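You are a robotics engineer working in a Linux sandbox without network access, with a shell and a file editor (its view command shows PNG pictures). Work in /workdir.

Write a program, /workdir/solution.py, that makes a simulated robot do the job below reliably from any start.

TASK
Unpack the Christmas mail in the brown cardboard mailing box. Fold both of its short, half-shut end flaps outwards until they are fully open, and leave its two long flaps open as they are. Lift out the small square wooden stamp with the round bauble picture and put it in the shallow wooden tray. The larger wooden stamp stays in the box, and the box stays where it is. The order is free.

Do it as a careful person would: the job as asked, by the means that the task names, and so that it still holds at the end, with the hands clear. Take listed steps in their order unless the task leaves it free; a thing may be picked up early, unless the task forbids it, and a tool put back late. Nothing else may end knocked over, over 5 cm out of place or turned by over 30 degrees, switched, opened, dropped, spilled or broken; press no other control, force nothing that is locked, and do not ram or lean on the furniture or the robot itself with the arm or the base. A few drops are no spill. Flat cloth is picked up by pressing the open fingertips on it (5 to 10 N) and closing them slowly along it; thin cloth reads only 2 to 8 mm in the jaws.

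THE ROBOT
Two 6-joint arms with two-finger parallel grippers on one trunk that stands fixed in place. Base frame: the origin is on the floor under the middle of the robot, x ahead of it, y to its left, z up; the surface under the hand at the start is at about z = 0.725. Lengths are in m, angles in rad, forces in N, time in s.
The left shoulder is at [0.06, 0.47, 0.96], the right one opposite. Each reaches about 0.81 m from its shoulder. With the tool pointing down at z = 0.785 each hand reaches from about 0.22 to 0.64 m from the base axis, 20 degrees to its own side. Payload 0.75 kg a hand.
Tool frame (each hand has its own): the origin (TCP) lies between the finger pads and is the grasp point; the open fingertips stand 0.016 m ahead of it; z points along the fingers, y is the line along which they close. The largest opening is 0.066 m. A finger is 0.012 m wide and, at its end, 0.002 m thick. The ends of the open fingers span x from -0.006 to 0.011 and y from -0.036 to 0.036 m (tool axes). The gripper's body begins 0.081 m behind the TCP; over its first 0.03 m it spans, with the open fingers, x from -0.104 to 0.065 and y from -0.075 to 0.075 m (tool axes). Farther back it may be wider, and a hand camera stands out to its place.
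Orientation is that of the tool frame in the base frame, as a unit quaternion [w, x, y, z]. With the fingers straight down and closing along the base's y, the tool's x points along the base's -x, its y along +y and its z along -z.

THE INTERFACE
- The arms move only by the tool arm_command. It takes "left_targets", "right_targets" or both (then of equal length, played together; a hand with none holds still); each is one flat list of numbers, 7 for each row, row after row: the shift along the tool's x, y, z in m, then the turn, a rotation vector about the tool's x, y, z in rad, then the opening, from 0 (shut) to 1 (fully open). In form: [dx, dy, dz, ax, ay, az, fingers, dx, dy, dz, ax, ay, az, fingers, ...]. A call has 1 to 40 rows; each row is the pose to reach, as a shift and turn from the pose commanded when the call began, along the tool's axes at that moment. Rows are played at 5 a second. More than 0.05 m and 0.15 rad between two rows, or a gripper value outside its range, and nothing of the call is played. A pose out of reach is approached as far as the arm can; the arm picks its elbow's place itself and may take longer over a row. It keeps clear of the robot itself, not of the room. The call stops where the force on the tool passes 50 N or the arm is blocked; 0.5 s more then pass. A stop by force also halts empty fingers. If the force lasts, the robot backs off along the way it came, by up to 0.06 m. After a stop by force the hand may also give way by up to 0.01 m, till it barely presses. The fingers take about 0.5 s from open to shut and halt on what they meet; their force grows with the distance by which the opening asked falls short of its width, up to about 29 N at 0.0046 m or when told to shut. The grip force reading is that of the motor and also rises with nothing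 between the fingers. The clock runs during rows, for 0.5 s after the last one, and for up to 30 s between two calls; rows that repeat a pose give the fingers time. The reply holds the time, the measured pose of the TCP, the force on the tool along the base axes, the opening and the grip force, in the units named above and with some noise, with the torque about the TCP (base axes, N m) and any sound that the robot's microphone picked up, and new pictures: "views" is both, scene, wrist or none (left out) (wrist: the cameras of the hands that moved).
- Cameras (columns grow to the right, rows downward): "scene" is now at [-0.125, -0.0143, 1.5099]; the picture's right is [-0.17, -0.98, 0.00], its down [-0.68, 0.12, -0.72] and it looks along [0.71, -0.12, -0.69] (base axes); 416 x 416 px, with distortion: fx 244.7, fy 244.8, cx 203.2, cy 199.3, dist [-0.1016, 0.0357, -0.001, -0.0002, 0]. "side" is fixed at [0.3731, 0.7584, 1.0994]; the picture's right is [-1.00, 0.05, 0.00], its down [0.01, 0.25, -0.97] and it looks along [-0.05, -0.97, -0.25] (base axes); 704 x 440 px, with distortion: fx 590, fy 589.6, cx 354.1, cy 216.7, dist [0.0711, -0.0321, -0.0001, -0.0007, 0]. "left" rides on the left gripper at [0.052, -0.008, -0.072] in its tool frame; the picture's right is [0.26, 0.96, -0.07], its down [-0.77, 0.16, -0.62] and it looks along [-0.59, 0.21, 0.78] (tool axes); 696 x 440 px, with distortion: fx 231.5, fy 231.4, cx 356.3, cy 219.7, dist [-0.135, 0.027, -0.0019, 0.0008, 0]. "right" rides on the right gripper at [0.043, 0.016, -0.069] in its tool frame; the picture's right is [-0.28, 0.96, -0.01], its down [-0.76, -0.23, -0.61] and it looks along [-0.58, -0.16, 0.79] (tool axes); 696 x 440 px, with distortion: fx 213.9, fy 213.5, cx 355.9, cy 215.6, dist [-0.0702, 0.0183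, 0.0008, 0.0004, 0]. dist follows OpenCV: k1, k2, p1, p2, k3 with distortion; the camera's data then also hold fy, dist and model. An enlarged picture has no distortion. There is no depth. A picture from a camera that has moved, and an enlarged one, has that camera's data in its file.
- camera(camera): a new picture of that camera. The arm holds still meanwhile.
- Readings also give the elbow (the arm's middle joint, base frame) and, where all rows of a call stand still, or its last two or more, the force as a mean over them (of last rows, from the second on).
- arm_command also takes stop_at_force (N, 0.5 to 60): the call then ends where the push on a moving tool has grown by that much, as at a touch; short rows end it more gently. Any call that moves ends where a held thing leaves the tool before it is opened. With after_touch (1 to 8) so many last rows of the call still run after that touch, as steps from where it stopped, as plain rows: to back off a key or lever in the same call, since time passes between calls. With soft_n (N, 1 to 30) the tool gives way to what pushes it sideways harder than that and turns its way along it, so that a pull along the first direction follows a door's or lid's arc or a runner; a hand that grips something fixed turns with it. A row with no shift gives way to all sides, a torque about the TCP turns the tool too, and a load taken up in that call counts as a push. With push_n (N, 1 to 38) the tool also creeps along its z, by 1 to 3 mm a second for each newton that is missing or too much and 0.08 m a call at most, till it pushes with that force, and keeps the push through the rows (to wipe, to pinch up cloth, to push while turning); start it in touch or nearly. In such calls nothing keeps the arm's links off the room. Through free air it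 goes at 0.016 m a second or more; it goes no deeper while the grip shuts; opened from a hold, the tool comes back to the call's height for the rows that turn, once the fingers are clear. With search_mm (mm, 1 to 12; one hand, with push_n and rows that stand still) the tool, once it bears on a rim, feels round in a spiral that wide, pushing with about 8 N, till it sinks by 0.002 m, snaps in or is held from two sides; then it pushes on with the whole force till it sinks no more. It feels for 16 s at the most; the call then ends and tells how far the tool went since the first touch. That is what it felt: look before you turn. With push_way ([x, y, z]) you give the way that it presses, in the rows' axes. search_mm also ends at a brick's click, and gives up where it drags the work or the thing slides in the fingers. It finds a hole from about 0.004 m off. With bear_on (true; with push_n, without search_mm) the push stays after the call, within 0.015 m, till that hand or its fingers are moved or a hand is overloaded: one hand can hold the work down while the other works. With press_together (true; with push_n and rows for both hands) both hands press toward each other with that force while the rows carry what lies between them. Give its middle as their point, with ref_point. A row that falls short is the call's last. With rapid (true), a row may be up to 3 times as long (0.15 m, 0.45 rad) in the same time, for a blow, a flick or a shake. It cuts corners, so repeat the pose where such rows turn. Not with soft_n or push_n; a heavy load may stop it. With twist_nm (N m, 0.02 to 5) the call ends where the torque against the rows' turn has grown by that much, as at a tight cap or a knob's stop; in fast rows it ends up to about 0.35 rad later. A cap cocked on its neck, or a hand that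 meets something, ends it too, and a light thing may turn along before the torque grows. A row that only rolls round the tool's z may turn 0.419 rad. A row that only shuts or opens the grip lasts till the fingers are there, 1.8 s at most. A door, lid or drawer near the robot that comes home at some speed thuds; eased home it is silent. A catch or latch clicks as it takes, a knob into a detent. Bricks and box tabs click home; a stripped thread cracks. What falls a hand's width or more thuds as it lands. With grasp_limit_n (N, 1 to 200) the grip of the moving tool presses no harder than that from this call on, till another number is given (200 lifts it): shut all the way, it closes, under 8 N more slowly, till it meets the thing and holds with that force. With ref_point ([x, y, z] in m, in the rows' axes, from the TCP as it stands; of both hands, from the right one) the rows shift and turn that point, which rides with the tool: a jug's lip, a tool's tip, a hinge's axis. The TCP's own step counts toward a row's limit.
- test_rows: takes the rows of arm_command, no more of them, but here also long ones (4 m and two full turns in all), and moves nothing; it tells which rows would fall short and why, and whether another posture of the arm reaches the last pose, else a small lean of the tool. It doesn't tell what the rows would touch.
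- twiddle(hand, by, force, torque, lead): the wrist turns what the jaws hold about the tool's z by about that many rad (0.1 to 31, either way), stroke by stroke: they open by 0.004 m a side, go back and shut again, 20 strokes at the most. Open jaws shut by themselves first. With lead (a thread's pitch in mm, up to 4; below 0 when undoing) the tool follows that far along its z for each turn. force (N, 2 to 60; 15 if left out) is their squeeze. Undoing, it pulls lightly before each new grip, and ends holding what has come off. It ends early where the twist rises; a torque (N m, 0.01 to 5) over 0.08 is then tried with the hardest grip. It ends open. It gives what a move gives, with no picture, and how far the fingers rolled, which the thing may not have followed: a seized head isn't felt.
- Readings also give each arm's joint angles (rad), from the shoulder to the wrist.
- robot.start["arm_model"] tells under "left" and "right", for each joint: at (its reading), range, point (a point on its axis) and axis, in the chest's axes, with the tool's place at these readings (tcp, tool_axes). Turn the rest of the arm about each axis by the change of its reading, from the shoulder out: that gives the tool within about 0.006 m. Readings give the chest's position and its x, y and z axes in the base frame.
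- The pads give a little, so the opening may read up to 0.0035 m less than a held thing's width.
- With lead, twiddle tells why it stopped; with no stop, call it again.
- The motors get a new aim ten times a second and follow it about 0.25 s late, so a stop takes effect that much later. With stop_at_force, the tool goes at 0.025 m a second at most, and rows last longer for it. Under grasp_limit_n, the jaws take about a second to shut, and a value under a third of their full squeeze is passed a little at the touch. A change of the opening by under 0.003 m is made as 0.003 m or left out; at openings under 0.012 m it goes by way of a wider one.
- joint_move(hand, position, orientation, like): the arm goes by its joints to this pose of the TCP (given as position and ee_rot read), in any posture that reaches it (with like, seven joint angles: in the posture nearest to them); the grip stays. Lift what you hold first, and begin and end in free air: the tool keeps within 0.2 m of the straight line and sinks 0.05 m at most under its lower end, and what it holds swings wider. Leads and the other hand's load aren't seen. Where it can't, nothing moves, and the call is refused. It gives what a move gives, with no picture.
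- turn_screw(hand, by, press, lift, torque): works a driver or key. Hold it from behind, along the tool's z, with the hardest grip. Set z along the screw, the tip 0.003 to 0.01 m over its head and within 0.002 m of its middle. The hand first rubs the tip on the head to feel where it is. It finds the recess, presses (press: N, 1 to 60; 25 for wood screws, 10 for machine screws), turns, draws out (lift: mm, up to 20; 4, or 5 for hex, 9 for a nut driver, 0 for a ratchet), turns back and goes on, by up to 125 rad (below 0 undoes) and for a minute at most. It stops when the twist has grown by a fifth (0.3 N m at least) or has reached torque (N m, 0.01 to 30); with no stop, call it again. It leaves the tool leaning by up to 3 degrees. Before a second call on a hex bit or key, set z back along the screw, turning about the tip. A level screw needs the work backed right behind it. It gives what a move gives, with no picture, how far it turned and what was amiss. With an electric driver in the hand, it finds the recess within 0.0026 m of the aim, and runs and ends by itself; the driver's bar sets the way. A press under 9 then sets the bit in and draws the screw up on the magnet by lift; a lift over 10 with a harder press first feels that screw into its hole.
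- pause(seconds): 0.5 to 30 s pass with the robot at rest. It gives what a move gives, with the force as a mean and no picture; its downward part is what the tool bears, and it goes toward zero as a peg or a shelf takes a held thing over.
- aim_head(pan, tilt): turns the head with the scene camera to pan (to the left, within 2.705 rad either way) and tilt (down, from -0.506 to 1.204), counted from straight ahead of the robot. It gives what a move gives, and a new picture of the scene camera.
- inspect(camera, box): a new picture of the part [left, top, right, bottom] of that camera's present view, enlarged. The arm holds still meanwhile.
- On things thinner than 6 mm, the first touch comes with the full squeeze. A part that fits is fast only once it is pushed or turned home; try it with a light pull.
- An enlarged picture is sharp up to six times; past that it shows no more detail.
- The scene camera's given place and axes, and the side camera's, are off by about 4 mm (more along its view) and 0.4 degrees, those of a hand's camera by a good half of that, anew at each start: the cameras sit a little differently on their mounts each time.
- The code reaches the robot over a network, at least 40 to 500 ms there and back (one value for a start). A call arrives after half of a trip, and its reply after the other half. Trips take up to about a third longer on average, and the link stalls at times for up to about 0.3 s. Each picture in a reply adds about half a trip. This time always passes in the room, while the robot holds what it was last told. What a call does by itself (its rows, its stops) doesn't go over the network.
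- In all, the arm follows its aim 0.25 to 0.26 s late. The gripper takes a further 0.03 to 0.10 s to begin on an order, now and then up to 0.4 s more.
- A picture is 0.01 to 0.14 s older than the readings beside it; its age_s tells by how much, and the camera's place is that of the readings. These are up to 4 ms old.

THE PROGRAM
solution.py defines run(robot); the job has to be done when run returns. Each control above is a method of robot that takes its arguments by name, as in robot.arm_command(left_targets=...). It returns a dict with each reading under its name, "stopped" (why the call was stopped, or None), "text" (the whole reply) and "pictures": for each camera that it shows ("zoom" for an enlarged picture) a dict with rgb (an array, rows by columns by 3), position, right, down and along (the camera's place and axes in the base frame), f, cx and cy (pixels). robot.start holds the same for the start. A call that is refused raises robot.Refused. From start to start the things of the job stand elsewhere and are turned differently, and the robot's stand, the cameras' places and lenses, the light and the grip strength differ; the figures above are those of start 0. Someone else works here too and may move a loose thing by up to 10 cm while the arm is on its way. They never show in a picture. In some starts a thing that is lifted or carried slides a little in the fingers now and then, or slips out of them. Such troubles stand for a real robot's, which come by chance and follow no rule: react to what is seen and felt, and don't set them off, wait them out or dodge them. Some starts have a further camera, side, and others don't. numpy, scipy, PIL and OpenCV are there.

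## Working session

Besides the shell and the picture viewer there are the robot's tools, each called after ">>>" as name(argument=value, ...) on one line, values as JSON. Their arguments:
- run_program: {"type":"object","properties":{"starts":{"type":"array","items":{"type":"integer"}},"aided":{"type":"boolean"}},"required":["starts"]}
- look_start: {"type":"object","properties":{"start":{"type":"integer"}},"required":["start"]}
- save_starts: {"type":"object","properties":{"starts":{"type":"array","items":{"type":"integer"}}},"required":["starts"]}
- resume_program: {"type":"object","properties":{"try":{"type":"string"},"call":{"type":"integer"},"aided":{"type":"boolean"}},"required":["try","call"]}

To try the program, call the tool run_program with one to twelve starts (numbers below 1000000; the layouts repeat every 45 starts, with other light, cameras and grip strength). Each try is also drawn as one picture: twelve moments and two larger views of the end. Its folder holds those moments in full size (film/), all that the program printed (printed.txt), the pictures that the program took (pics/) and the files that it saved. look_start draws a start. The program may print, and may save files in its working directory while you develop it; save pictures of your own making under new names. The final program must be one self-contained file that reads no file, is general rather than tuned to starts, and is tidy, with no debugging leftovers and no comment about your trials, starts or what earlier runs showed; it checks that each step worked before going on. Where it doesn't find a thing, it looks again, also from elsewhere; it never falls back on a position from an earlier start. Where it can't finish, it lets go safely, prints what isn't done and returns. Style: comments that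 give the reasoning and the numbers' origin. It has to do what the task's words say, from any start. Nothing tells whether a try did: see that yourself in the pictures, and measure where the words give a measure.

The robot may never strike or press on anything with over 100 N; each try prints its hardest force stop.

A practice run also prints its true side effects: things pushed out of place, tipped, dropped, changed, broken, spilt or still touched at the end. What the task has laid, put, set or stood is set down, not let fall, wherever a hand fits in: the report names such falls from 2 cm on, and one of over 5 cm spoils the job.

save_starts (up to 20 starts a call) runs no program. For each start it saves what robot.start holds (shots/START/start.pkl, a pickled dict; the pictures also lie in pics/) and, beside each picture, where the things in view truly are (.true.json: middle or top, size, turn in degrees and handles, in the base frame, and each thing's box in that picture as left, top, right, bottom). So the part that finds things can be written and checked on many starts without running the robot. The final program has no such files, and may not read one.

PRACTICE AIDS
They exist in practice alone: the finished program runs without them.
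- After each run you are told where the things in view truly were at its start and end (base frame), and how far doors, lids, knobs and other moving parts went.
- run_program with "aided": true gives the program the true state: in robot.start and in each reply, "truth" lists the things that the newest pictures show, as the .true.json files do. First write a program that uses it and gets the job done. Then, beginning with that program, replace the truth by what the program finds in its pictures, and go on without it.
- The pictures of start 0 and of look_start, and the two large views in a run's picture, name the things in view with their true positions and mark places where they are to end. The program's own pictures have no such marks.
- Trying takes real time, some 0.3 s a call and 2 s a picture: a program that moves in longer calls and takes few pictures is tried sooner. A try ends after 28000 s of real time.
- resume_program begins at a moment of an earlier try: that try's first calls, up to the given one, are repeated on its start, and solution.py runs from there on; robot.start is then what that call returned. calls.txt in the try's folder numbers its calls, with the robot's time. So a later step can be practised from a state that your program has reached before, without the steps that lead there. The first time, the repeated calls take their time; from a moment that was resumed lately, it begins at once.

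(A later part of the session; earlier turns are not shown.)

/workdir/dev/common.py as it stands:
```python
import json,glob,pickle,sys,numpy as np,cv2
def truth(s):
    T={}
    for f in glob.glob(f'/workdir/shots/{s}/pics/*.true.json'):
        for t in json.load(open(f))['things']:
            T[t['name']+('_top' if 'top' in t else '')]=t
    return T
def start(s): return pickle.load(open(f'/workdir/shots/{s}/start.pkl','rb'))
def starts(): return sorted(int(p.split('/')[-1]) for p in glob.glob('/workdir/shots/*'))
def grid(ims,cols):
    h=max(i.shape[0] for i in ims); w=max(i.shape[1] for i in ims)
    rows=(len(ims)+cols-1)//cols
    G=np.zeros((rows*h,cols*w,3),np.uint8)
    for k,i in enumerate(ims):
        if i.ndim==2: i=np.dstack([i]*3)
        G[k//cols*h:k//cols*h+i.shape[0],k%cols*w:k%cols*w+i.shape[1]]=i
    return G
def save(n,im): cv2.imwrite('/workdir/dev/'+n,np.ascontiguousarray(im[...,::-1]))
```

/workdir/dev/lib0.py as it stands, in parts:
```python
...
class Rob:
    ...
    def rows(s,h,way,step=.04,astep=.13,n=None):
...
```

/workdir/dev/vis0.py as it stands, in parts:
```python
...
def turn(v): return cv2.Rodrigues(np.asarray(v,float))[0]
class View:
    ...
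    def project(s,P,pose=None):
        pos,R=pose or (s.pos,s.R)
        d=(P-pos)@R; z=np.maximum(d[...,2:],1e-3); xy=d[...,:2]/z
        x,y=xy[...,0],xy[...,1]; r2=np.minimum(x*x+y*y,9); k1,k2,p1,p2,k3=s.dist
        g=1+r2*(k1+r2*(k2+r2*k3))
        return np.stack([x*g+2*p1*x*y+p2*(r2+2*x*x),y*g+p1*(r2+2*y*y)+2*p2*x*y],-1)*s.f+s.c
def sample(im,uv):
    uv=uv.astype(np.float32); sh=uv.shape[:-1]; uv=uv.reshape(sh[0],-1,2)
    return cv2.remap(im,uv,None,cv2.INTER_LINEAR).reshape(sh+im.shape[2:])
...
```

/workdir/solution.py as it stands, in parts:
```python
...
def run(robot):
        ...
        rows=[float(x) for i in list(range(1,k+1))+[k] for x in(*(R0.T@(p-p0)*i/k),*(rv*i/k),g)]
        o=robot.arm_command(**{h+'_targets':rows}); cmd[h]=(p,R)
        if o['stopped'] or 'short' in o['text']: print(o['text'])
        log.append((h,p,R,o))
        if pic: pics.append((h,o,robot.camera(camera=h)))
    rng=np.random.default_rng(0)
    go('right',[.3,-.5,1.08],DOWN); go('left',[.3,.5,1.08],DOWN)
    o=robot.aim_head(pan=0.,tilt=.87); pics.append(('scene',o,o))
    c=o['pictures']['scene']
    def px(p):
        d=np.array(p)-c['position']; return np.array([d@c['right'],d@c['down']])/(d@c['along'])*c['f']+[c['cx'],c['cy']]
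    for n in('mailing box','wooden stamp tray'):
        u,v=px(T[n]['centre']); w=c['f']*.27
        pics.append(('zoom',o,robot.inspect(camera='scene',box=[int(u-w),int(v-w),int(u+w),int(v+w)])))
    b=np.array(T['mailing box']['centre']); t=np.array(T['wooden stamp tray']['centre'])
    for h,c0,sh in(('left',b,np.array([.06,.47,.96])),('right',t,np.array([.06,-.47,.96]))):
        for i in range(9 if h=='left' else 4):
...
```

View /workdir/dev/v.png

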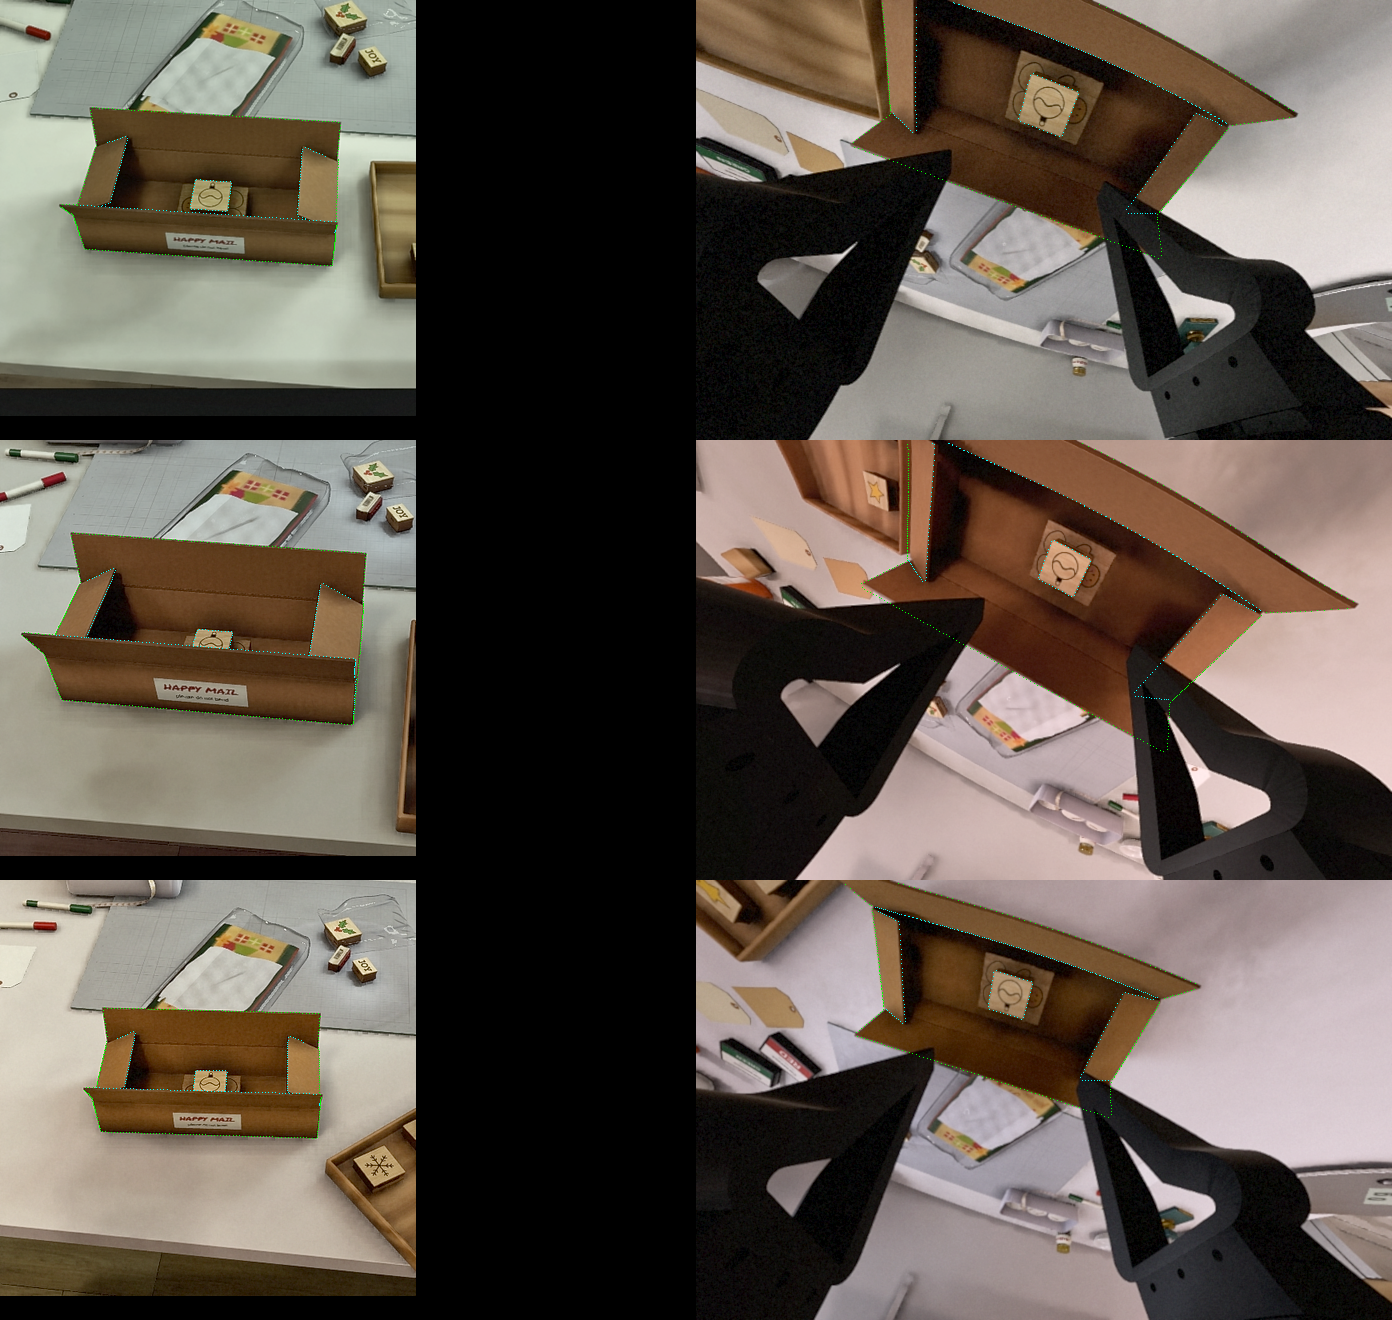

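```bash
cd /workdir/dev && cat > a3.py <<'E'
from common import *
from vis0 import *
o=pickle.load(open('../runs/004_start0/out.pkl','rb'))
DOWN=np.diag([-1.,1,-1]); ims=[]
for k,yaw,ax,off in(('a',0,0,0),('a',0,0,.045),('b',-np.pi/2,1,0),('c',-np.pi/2,1,0)):
    v=View(o[k]['pictures']['side']); R=turn([0,0,yaw])@DOWN@turn(np.radians([-1.1,1.8,1.2])); p=np.array([.37,.25,.9995])+[.002,.003,.004]
    a,z=np.meshgrid(np.arange(-.15,.1,.0005),np.arange(-.17,.03,.0005))
    P=p+a[...,None]*R[:,ax]+z[...,None]*R[:,2]+off*R[:,1]
    im=sample((255*(v.rgb/255)**.45).astype(np.uint8),v.project(P)).copy()
    for x in range(-140,100,20): cv2.line(im,((x+150)*2,0),((x+150)*2,400),(0,160,0),1); cv2.putText(im,str(x),((x+150)*2-12,396),0,.35,(255,255,0))
    for x in range(-160,30,20): cv2.line(im,(0,(x+170)*2),(500,(x+170)*2),(0,160,0),1); cv2.putText(im,str(x),(0,(x+170)*2),0,.35,(255,255,0))
    ims.append(cv2.resize(im,None,fx=1.5,fy=1.5))
save('v.png',grid(ims,2))
E
python3 a3.py; cd ..; cat dev/lib0.py > solution.py; cat >> solution.py <<'E'
def run(robot):
    r=Rob(robot)
    T={t['name']+('_top' if 'top' in t else ''):t for t in robot.start['truth']}
    r.last=robot.arm_command(left_targets=r.rows('left',[([.3,.52,1.1],DOWN,1)],n=14),right_targets=r.rows('right',[([.3,-.56,1.1],DOWN,1)],n=14))
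    o=robot.aim_head(pan=0.,tilt=.9); out={'scene':o,'T':T,'start':{k:v for k,v in robot.start.items() if k!='pictures'}}
    c=o['pictures']['scene']
    def px(p):
        d=np.array(p)-c['position']; return np.array([d@c['right'],d@c['down']])/(d@c['along'])*c['f']+[c['cx'],c['cy']]
    def zoom(p,w):
        u,v=px(p); w*=c['f']
        return robot.inspect(camera='scene',box=[int(u-w),int(v-w),int(u+w),int(v+w)])
    out['over']=zoom([.45,-.05,.77],.6)
    out['box']=zoom(T['mailing box']['centre'],.29)
    out['tray']=zoom(T['wooden stamp tray']['centre'],.29)
    b=T['mailing box']['centre']
    r.last=robot.arm_command(left_targets=r.rows('left',[([b[0]-.07,b[1]+.07,1.08],DOWN,1)]))
    out['pose']=robot.pause(seconds=.5)
    out['high']=robot.camera(camera='left')
    pickle.dump(out,open('out.pkl','wb'))
E
```

```text
(no output)
```

View /workdir/dev/v.png

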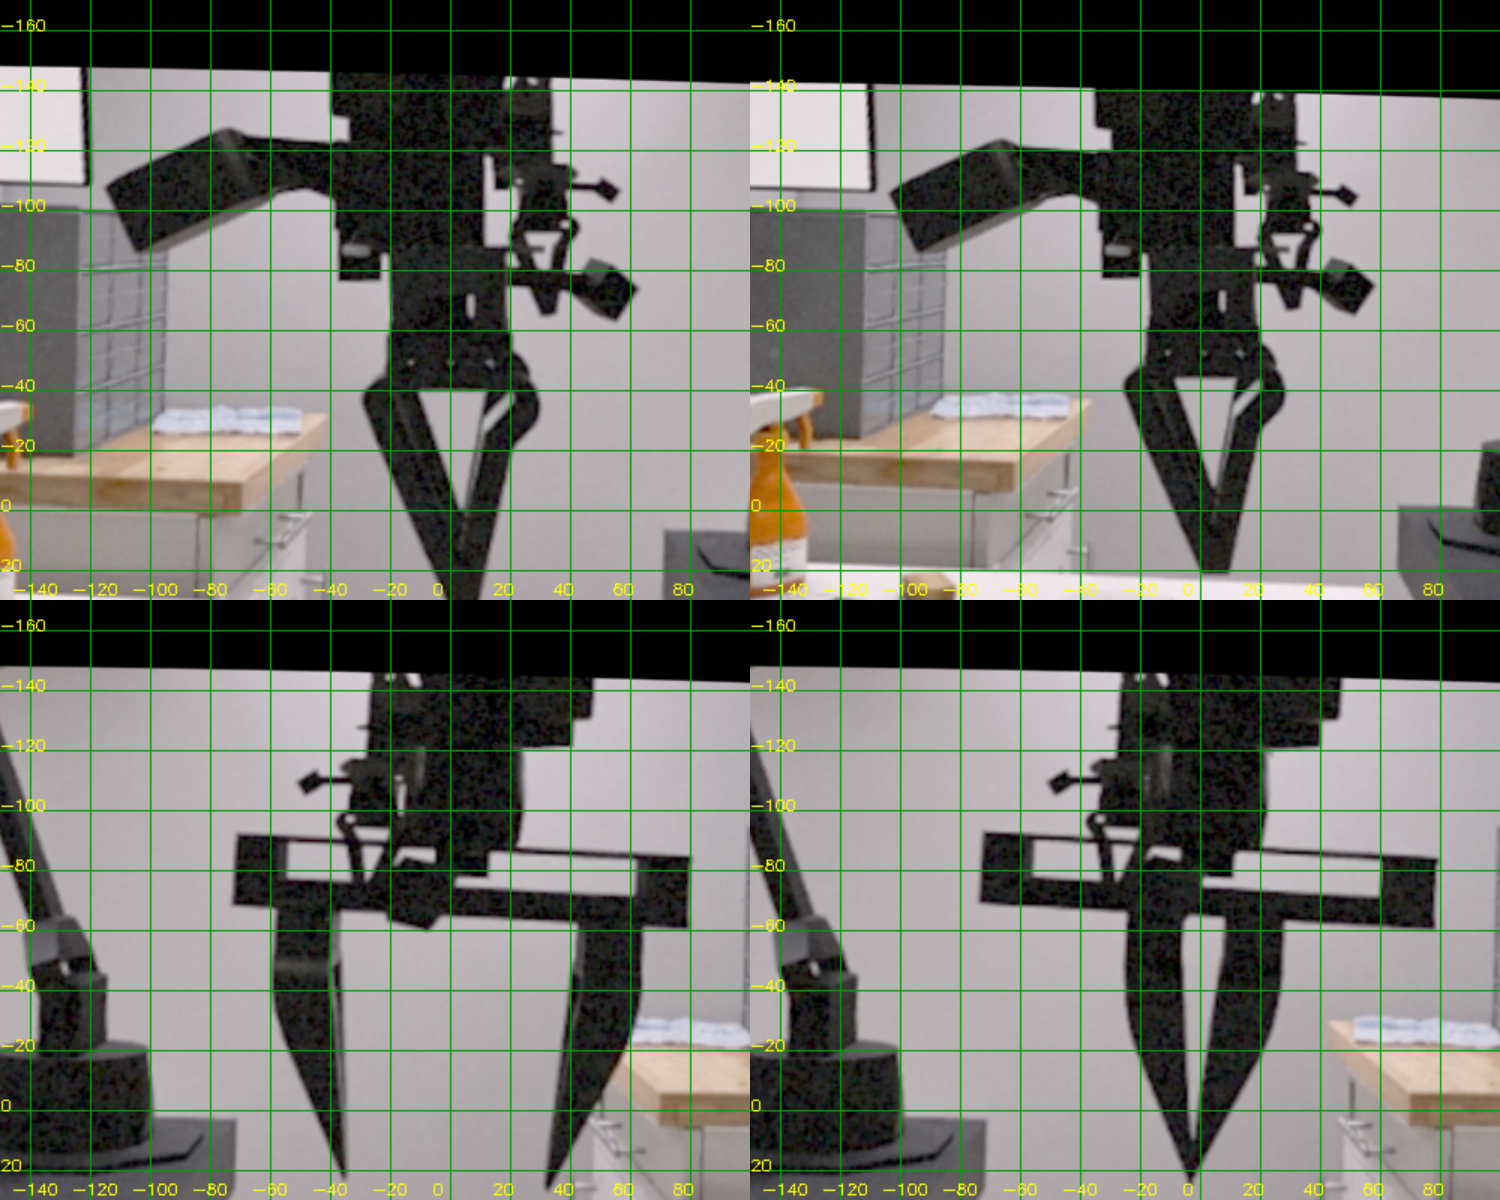

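>>> run_program(starts=[9,38,34,40,15,22], aided=true)

```text
start 9: the program ran to its end; ended at 9 s after 8 calls; force stops 0; side effects: none; picture: runs/007_start9/film.png
truly, at the start (base frame, m): mailing box left flap middle [0.491, 0.254, 0.814], turned to 30.0 degrees (shut 0.0, open 112.0); mailing box right flap middle [0.468, -0.013, 0.814], turned to 30.0 degrees (shut 0.0, open 106.0); bauble stamp middle [0.479, 0.121, 0.767], turned -95.0 degrees; wooden stamp tray top [0.391, -0.156, 0.736], turned -10.0 degrees; mailing box front flap middle [0.409, 0.127, 0.83], turned to 116.0 degrees (shut 0.0, open 116.0); snowflake stamp middle [0.311, -0.09, 0.747], turned -17.0 degrees; mailing box back flap middle [0.542, 0.115, 0.833], turned to 99.0 degrees (shut 0.0, open 99.0); tree stamp middle [0.391, -0.103, 0.747], turned -14.0 degrees; wooden stamp tray middle [0.391, -0.156, 0.743], turned -10.0 degrees; mailing box middle [0.479, 0.121, 0.767], turned -95.0 degrees; gingerbread stamp middle [0.479, 0.121, 0.745], turned -95.0 degrees; star stamp middle [0.472, -0.112, 0.747], turned -5.0 degrees
truly, at the end (base frame, m): mailing box left flap middle [0.491, 0.254, 0.814], turned to 30.0 degrees (shut 0.0, open 112.0); mailing box right flap middle [0.468, -0.013, 0.814], turned to 30.0 degrees (shut 0.0, open 106.0); bauble stamp middle [0.479, 0.121, 0.767], turned -95.0 degrees; wooden stamp tray top [0.391, -0.156, 0.736], turned -10.0 degrees; mailing box front flap middle [0.409, 0.127, 0.83], turned to 116.0 degrees (shut 0.0, open 116.0); mailing box back flap middle [0.542, 0.115, 0.833], turned to 99.0 degrees (shut 0.0, open 99.0); mailing box middle [0.479, 0.121, 0.767], turned -95.0 degrees; gingerbread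 stamp middle [0.479, 0.121, 0.745], turned -95.0 degrees; ink mixing tile middle [0.52, -0.504, 0.733], turned -141.0 degrees; tree stamp middle [0.391, -0.103, 0.747], turned -14.0 degrees; snowflake stamp middle [0.311, -0.09, 0.747], turned -17.0 degrees
truly, parts that move: mailing box left flap turns from 0 (shut) to 112 (open) degrees: 30 at the start, 30 to 30 on the way, 30 at the end; mailing box right flap turns from 0 (shut) to 106 (open) degrees: 30 at the start, 30 to 30 on the way, 30 at the end; mailing box front flap turns from 0 (shut) to 116 (open) degrees: 116 at the start, 116 to 116 on the way, 116 at the end; mailing box back flap turns from 0 (shut) to 99 (open) degrees: 99 at the start, 99 to 99 on the way, 99 at the end

start 38: the program ran to its end; ended at 9 s after 8 calls; force stops 0; side effects: none; picture: runs/007_start38/film.png
truly, at the start (base frame, m): mailing box left flap middle [0.55, 0.334, 0.913], turned to 30.0 degrees (shut 0.0, open 112.0); mailing box right flap middle [0.52, 0.036, 0.913], turned to 30.0 degrees (shut 0.0, open 106.0); bauble stamp middle [0.535, 0.185, 0.864], turned -96.0 degrees; wooden stamp tray top [0.457, -0.129, 0.827], turned -178.0 degrees; mailing box front flap middle [0.456, 0.193, 0.931], turned to 116.0 degrees (shut 0.0, open 116.0); star stamp middle [0.375, -0.192, 0.84], turned -174.0 degrees; wooden stamp tray middle [0.457, -0.129, 0.836], turned -178.0 degrees; tree stamp middle [0.469, -0.183, 0.84], turned 177.0 degrees; mailing box back flap middle [0.605, 0.178, 0.933], turned to 99.0 degrees (shut 0.0, open 99.0); snowflake stamp middle [0.563, -0.181, 0.84], turned 175.0 degrees; mailing box middle [0.535, 0.185, 0.861], turned -96.0 degrees; gingerbread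 stamp middle [0.535, 0.185, 0.838], turned -96.0 degrees
truly, at the end (base frame, m): mailing box left flap middle [0.55, 0.334, 0.913], turned to 30.0 degrees (shut 0.0, open 112.0); mailing box right flap middle [0.52, 0.036, 0.913], turned to 30.0 degrees (shut 0.0, open 106.0); bauble stamp middle [0.535, 0.185, 0.864], turned -96.0 degrees; wooden stamp tray top [0.457, -0.129, 0.827], turned -178.0 degrees; mailing box front flap middle [0.456, 0.193, 0.931], turned to 116.0 degrees (shut 0.0, open 116.0); mailing box back flap middle [0.605, 0.178, 0.933], turned to 99.0 degrees (shut 0.0, open 99.0); mailing box middle [0.535, 0.185, 0.861], turned -96.0 degrees; gingerbread stamp middle [0.535, 0.185, 0.838], turned -96.0 degrees; ink mixing tile middle [0.562, -0.574, 0.824], turned -63.0 degrees; white wrapping paper middle [0.804, 0.209, 0.842]; large cellophane bag middle [0.818, 0.181, 0.841]; paper gift bag middle [0.818, 0.204, 0.834]
truly, parts that move: mailing box left flap turns from 0 (shut) to 112 (open) degrees: 30 at the start, 30 to 30 on the way, 30 at the end; mailing box right flap turns from 0 (shut) to 106 (open) degrees: 30 at the start, 30 to 30 on the way, 30 at the end; mailing box front flap turns from 0 (shut) to 116 (open) degrees: 116 at the start, 116 to 116 on the way, 116 at the end; mailing box back flap turns from 0 (shut) to 99 (open) degrees: 99 at the start, 99 to 99 on the way, 99 at the end

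start 34: the program ran to its end; ended at 10 s after 8 calls; force stops 0; side effects: none; picture: runs/007_start34/film.png
truly, at the start (base frame, m): mailing box left flap middle [0.457, 0.296, 0.874], turned to 30.0 degrees (shut 0.0, open 112.0); mailing box right flap middle [0.44, -0.008, 0.874], turned to 30.0 degrees (shut 0.0, open 106.0); bauble stamp middle [0.448, 0.144, 0.825], turned -93.0 degrees; wooden stamp tray top [0.388, -0.213, 0.788], turned -25.0 degrees; mailing box front flap middle [0.368, 0.149, 0.892], turned to 116.0 degrees (shut 0.0, open 116.0); mailing box back flap middle [0.52, 0.14, 0.895], turned to 99.0 degrees (shut 0.0, open 99.0); snowflake stamp middle [0.311, -0.123, 0.801], turned -32.0 degrees; mailing box middle [0.448, 0.144, 0.822], turned -93.0 degrees; gingerbread stamp middle [0.448, 0.144, 0.799], turned -93.0 degrees; tree stamp middle [0.399, -0.164, 0.801], turned -29.0 degrees; wooden stamp tray middle [0.388, -0.213, 0.796], turned -25.0 degrees; star stamp middle [0.489, -0.201, 0.801], turned -20.0 degrees; white wrapping paper middle [0.719, 0.177, 0.804]; paper gift bag middle [0.732, 0.173, 0.796]; large cellophane bag middle [0.733, 0.151, 0.802]
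truly, at the end (base frame, m): mailing box left flap middle [0.457, 0.296, 0.874], turned to 30.0 degrees (shut 0.0, open 112.0); mailing box right flap middle [0.44, -0.008, 0.874], turned to 30.0 degrees (shut 0.0, open 106.0); bauble stamp middle [0.448, 0.144, 0.825], turned -93.0 degrees; wooden stamp tray top [0.388, -0.213, 0.788], turned -25.0 degrees; mailing box front flap middle [0.368, 0.149, 0.892], turned to 116.0 degrees (shut 0.0, open 116.0); mailing box back flap middle [0.52, 0.14, 0.895], turned to 99.0 degrees (shut 0.0, open 99.0); mailing box middle [0.448, 0.144, 0.822], turned -93.0 degrees; gingerbread stamp middle [0.448, 0.144, 0.799], turned -93.0 degrees; ink mixing tile middle [0.528, -0.611, 0.786], turned -80.0 degrees; snowflake stamp middle [0.311, -0.123, 0.801], turned -32.0 degrees; white wrapping paper middle [0.719, 0.177, 0.804]
truly, parts that move: mailing box left flap turns from 0 (shut) to 112 (open) degrees: 30 at the start, 30 to 30 on the way, 30 at the end; mailing box right flap turns from 0 (shut) to 106 (open) degrees: 30 at the start, 30 to 30 on the way, 30 at the end; mailing box front flap turns from 0 (shut) to 116 (open) degrees: 116 at the start, 116 to 116 on the way, 116 at the end; mailing box back flap turns from 0 (shut) to 99 (open) degrees: 99 at the start, 99 to 99 on the way, 99 at the end

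start 40: the program ran to its end; ended at 9 s after 8 calls; force stops 0; side effects: none; picture: runs/007_start40/film.png
truly, at the start (base frame, m): mailing box left flap middle [0.528, 0.27, 0.8], turned to 30.0 degrees (shut 0.0, open 112.0); mailing box right flap middle [0.49, 0.012, 0.8], turned to 30.0 degrees (shut 0.0, open 106.0); bauble stamp middle [0.509, 0.141, 0.751], turned -98.0 degrees; wooden stamp tray top [0.384, -0.168, 0.721], turned 169.0 degrees; mailing box front flap middle [0.44, 0.151, 0.816], turned to 116.0 degrees (shut 0.0, open 116.0); star stamp middle [0.305, -0.206, 0.732], turned 173.0 degrees; wooden stamp tray middle [0.384, -0.168, 0.728], turned 169.0 degrees; tree stamp middle [0.383, -0.217, 0.732], turned 164.0 degrees; mailing box back flap middle [0.57, 0.132, 0.819], turned to 99.0 degrees (shut 0.0, open 99.0); snowflake stamp middle [0.46, -0.233, 0.732], turned 162.0 degrees; mailing box middle [0.509, 0.141, 0.753], turned -98.0 degrees; gingerbread stamp middle [0.509, 0.141, 0.73], turned -98.0 degrees
truly, at the end (base frame, m): mailing box left flap middle [0.528, 0.27, 0.8], turned to 30.0 degrees (shut 0.0, open 112.0); mailing box right flap middle [0.49, 0.012, 0.8], turned to 30.0 degrees (shut 0.0, open 106.0); bauble stamp middle [0.509, 0.141, 0.751], turned -98.0 degrees; wooden stamp tray top [0.384, -0.168, 0.721], turned 169.0 degrees; mailing box front flap middle [0.44, 0.151, 0.816], turned to 116.0 degrees (shut 0.0, open 116.0); mailing box back flap middle [0.57, 0.132, 0.819], turned to 99.0 degrees (shut 0.0, open 99.0); mailing box middle [0.509, 0.141, 0.753], turned -98.0 degrees; gingerbread stamp middle [0.509, 0.141, 0.73], turned -98.0 degrees; ink mixing tile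 middle [0.513, -0.535, 0.719], turned -81.0 degrees
truly, parts that move: mailing box left flap turns from 0 (shut) to 112 (open) degrees: 30 at the start, 30 to 30 on the way, 30 at the end; mailing box right flap turns from 0 (shut) to 106 (open) degrees: 30 at the start, 30 to 30 on the way, 30 at the end; mailing box front flap turns from 0 (shut) to 116 (open) degrees: 116 at the start, 116 to 116 on the way, 116 at the end; mailing box back flap turns from 0 (shut) to 99 (open) degrees: 99 at the start, 99 to 99 on the way, 99 at the end

start 15: the program ran to its end; ended at 12 s after 8 calls; force stops 0; side effects: none; picture: runs/007_start15/film.png
truly, at the start (base frame, m): mailing box left flap middle [0.402, 0.338, 0.816], turned to 30.0 degrees (shut 0.0, open 112.0); mailing box right flap middle [0.445, 0.065, 0.816], turned to 30.0 degrees (shut 0.0, open 106.0); bauble stamp middle [0.424, 0.202, 0.771], turned -81.0 degrees; wooden stamp tray top [0.443, -0.158, 0.735], turned 162.0 degrees; mailing box front flap middle [0.351, 0.19, 0.833], turned to 116.0 degrees (shut 0.0, open 116.0); mailing box back flap middle [0.488, 0.212, 0.835], turned to 99.0 degrees (shut 0.0, open 99.0); star stamp middle [0.354, -0.182, 0.748], turned 167.0 degrees; mailing box middle [0.424, 0.202, 0.768], turned -81.0 degrees; wooden stamp tray middle [0.443, -0.158, 0.743], turned 162.0 degrees; gingerbread stamp middle [0.424, 0.202, 0.746], turned -81.0 degrees; tree stamp middle [0.438, -0.204, 0.748], turned 158.0 degrees; snowflake stamp middle [0.521, -0.232, 0.748], turned 155.0 degrees; white chipboard tag middle [0.602, 0.586, 0.73], turned 33.0 degrees; white wrapping paper middle [0.667, 0.258, 0.749]; brown chipboard tag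 middle [0.688, -0.152, 0.73], turned -93.0 degrees; paper gift bag middle [0.68, 0.256, 0.742]
truly, at the end (base frame, m): mailing box left flap middle [0.402, 0.338, 0.816], turned to 30.0 degrees (shut 0.0, open 112.0); mailing box right flap middle [0.445, 0.065, 0.816], turned to 30.0 degrees (shut 0.0, open 106.0); bauble stamp middle [0.424, 0.202, 0.771], turned -81.0 degrees; wooden stamp tray top [0.443, -0.158, 0.735], turned 162.0 degrees; mailing box front flap middle [0.351, 0.19, 0.833], turned to 116.0 degrees (shut 0.0, open 116.0); mailing box back flap middle [0.488, 0.212, 0.835], turned to 99.0 degrees (shut 0.0, open 99.0); mailing box middle [0.424, 0.202, 0.768], turned -81.0 degrees; gingerbread stamp middle [0.424, 0.202, 0.746], turned -81.0 degrees
truly, parts that move: mailing box left flap turns from 0 (shut) to 112 (open) degrees: 30 at the start, 30 to 30 on the way, 30 at the end; mailing box right flap turns from 0 (shut) to 106 (open) degrees: 30 at the start, 30 to 30 on the way, 30 at the end; mailing box front flap turns from 0 (shut) to 116 (open) degrees: 116 at the start, 116 to 116 on the way, 116 at the end; mailing box back flap turns from 0 (shut) to 99 (open) degrees: 99 at the start, 99 to 99 on the way, 99 at the end

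start 22: the program ran to its end; ended at 9 s after 8 calls; force stops 0; side effects: none; picture: runs/007_start22/film.png
truly, at the start (base frame, m): mailing box left flap middle [0.517, 0.266, 0.877], turned to 30.0 degrees (shut 0.0, open 112.0); mailing box right flap middle [0.547, -0.025, 0.877], turned to 30.0 degrees (shut 0.0, open 106.0); bauble stamp middle [0.532, 0.12, 0.832], turned -84.0 degrees; wooden stamp tray top [0.474, -0.373, 0.796], turned -81.0 degrees; mailing box front flap middle [0.455, 0.112, 0.894], turned to 116.0 degrees (shut 0.0, open 116.0); postal scale tare button middle [0.538, 0.819, 0.81], slid to -0.0 (shut 0.0, open 0.002); snowflake stamp middle [0.504, -0.254, 0.808], turned -87.0 degrees; mailing box middle [0.532, 0.12, 0.828], turned -84.0 degrees; gingerbread stamp middle [0.532, 0.12, 0.807], turned -84.0 degrees; mailing box back flap middle [0.6, 0.127, 0.897], turned to 99.0 degrees (shut 0.0, open 99.0); tree stamp middle [0.52, -0.354, 0.808], turned -85.0 degrees; wooden stamp tray middle [0.474, -0.373, 0.804], turned -81.0 degrees; postal scale middle [0.621, 0.887, 0.799], turned -84.0 degrees
truly, at the end (base frame, m): mailing box left flap middle [0.517, 0.266, 0.877], turned to 30.0 degrees (shut 0.0, open 112.0); mailing box right flap middle [0.547, -0.025, 0.877], turned to 30.0 degrees (shut 0.0, open 106.0); bauble stamp middle [0.532, 0.12, 0.832], turned -84.0 degrees; wooden stamp tray top [0.474, -0.373, 0.796], turned -81.0 degrees; mailing box front flap middle [0.455, 0.112, 0.894], turned to 116.0 degrees (shut 0.0, open 116.0); mailing box back flap middle [0.6, 0.127, 0.897], turned to 99.0 degrees (shut 0.0, open 99.0); mailing box middle [0.532, 0.12, 0.828], turned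 -84.0 degrees; gingerbread stamp middle [0.532, 0.12, 0.807], turned -84.0 degrees; star stamp middle [0.542, -0.454, 0.808], turned -76.0 degrees; wooden stamp tray middle [0.474, -0.373, 0.804], turned -81.0 degrees; tree stamp middle [0.52, -0.354, 0.808], turned -85.0 degrees; white wrapping paper middle [0.786, 0.176, 0.813]; large cellophane bag middle [0.804, 0.152, 0.811]; paper gift bag middle [0.8, 0.174, 0.804]
truly, parts that move: mailing box left flap turns from 0 (shut) to 112 (open) degrees: 30 at the start, 30 to 30 on the way, 30 at the end; mailing box right flap turns from 0 (shut) to 106 (open) degrees: 30 at the start, 30 to 30 on the way, 30 at the end; mailing box front flap turns from 0 (shut) to 116 (open) degrees: 116 at the start, 116 to 116 on the way, 116 at the end; postal scale tare button slides from 0 (shut) to 2 (open) mm: -0 at the start, -0 to -0 on the way, -0 at the end; mailing box back flap turns from 0 (shut) to 99 (open) degrees: 99 at the start, 99 to 99 on the way, 99 at the end
```

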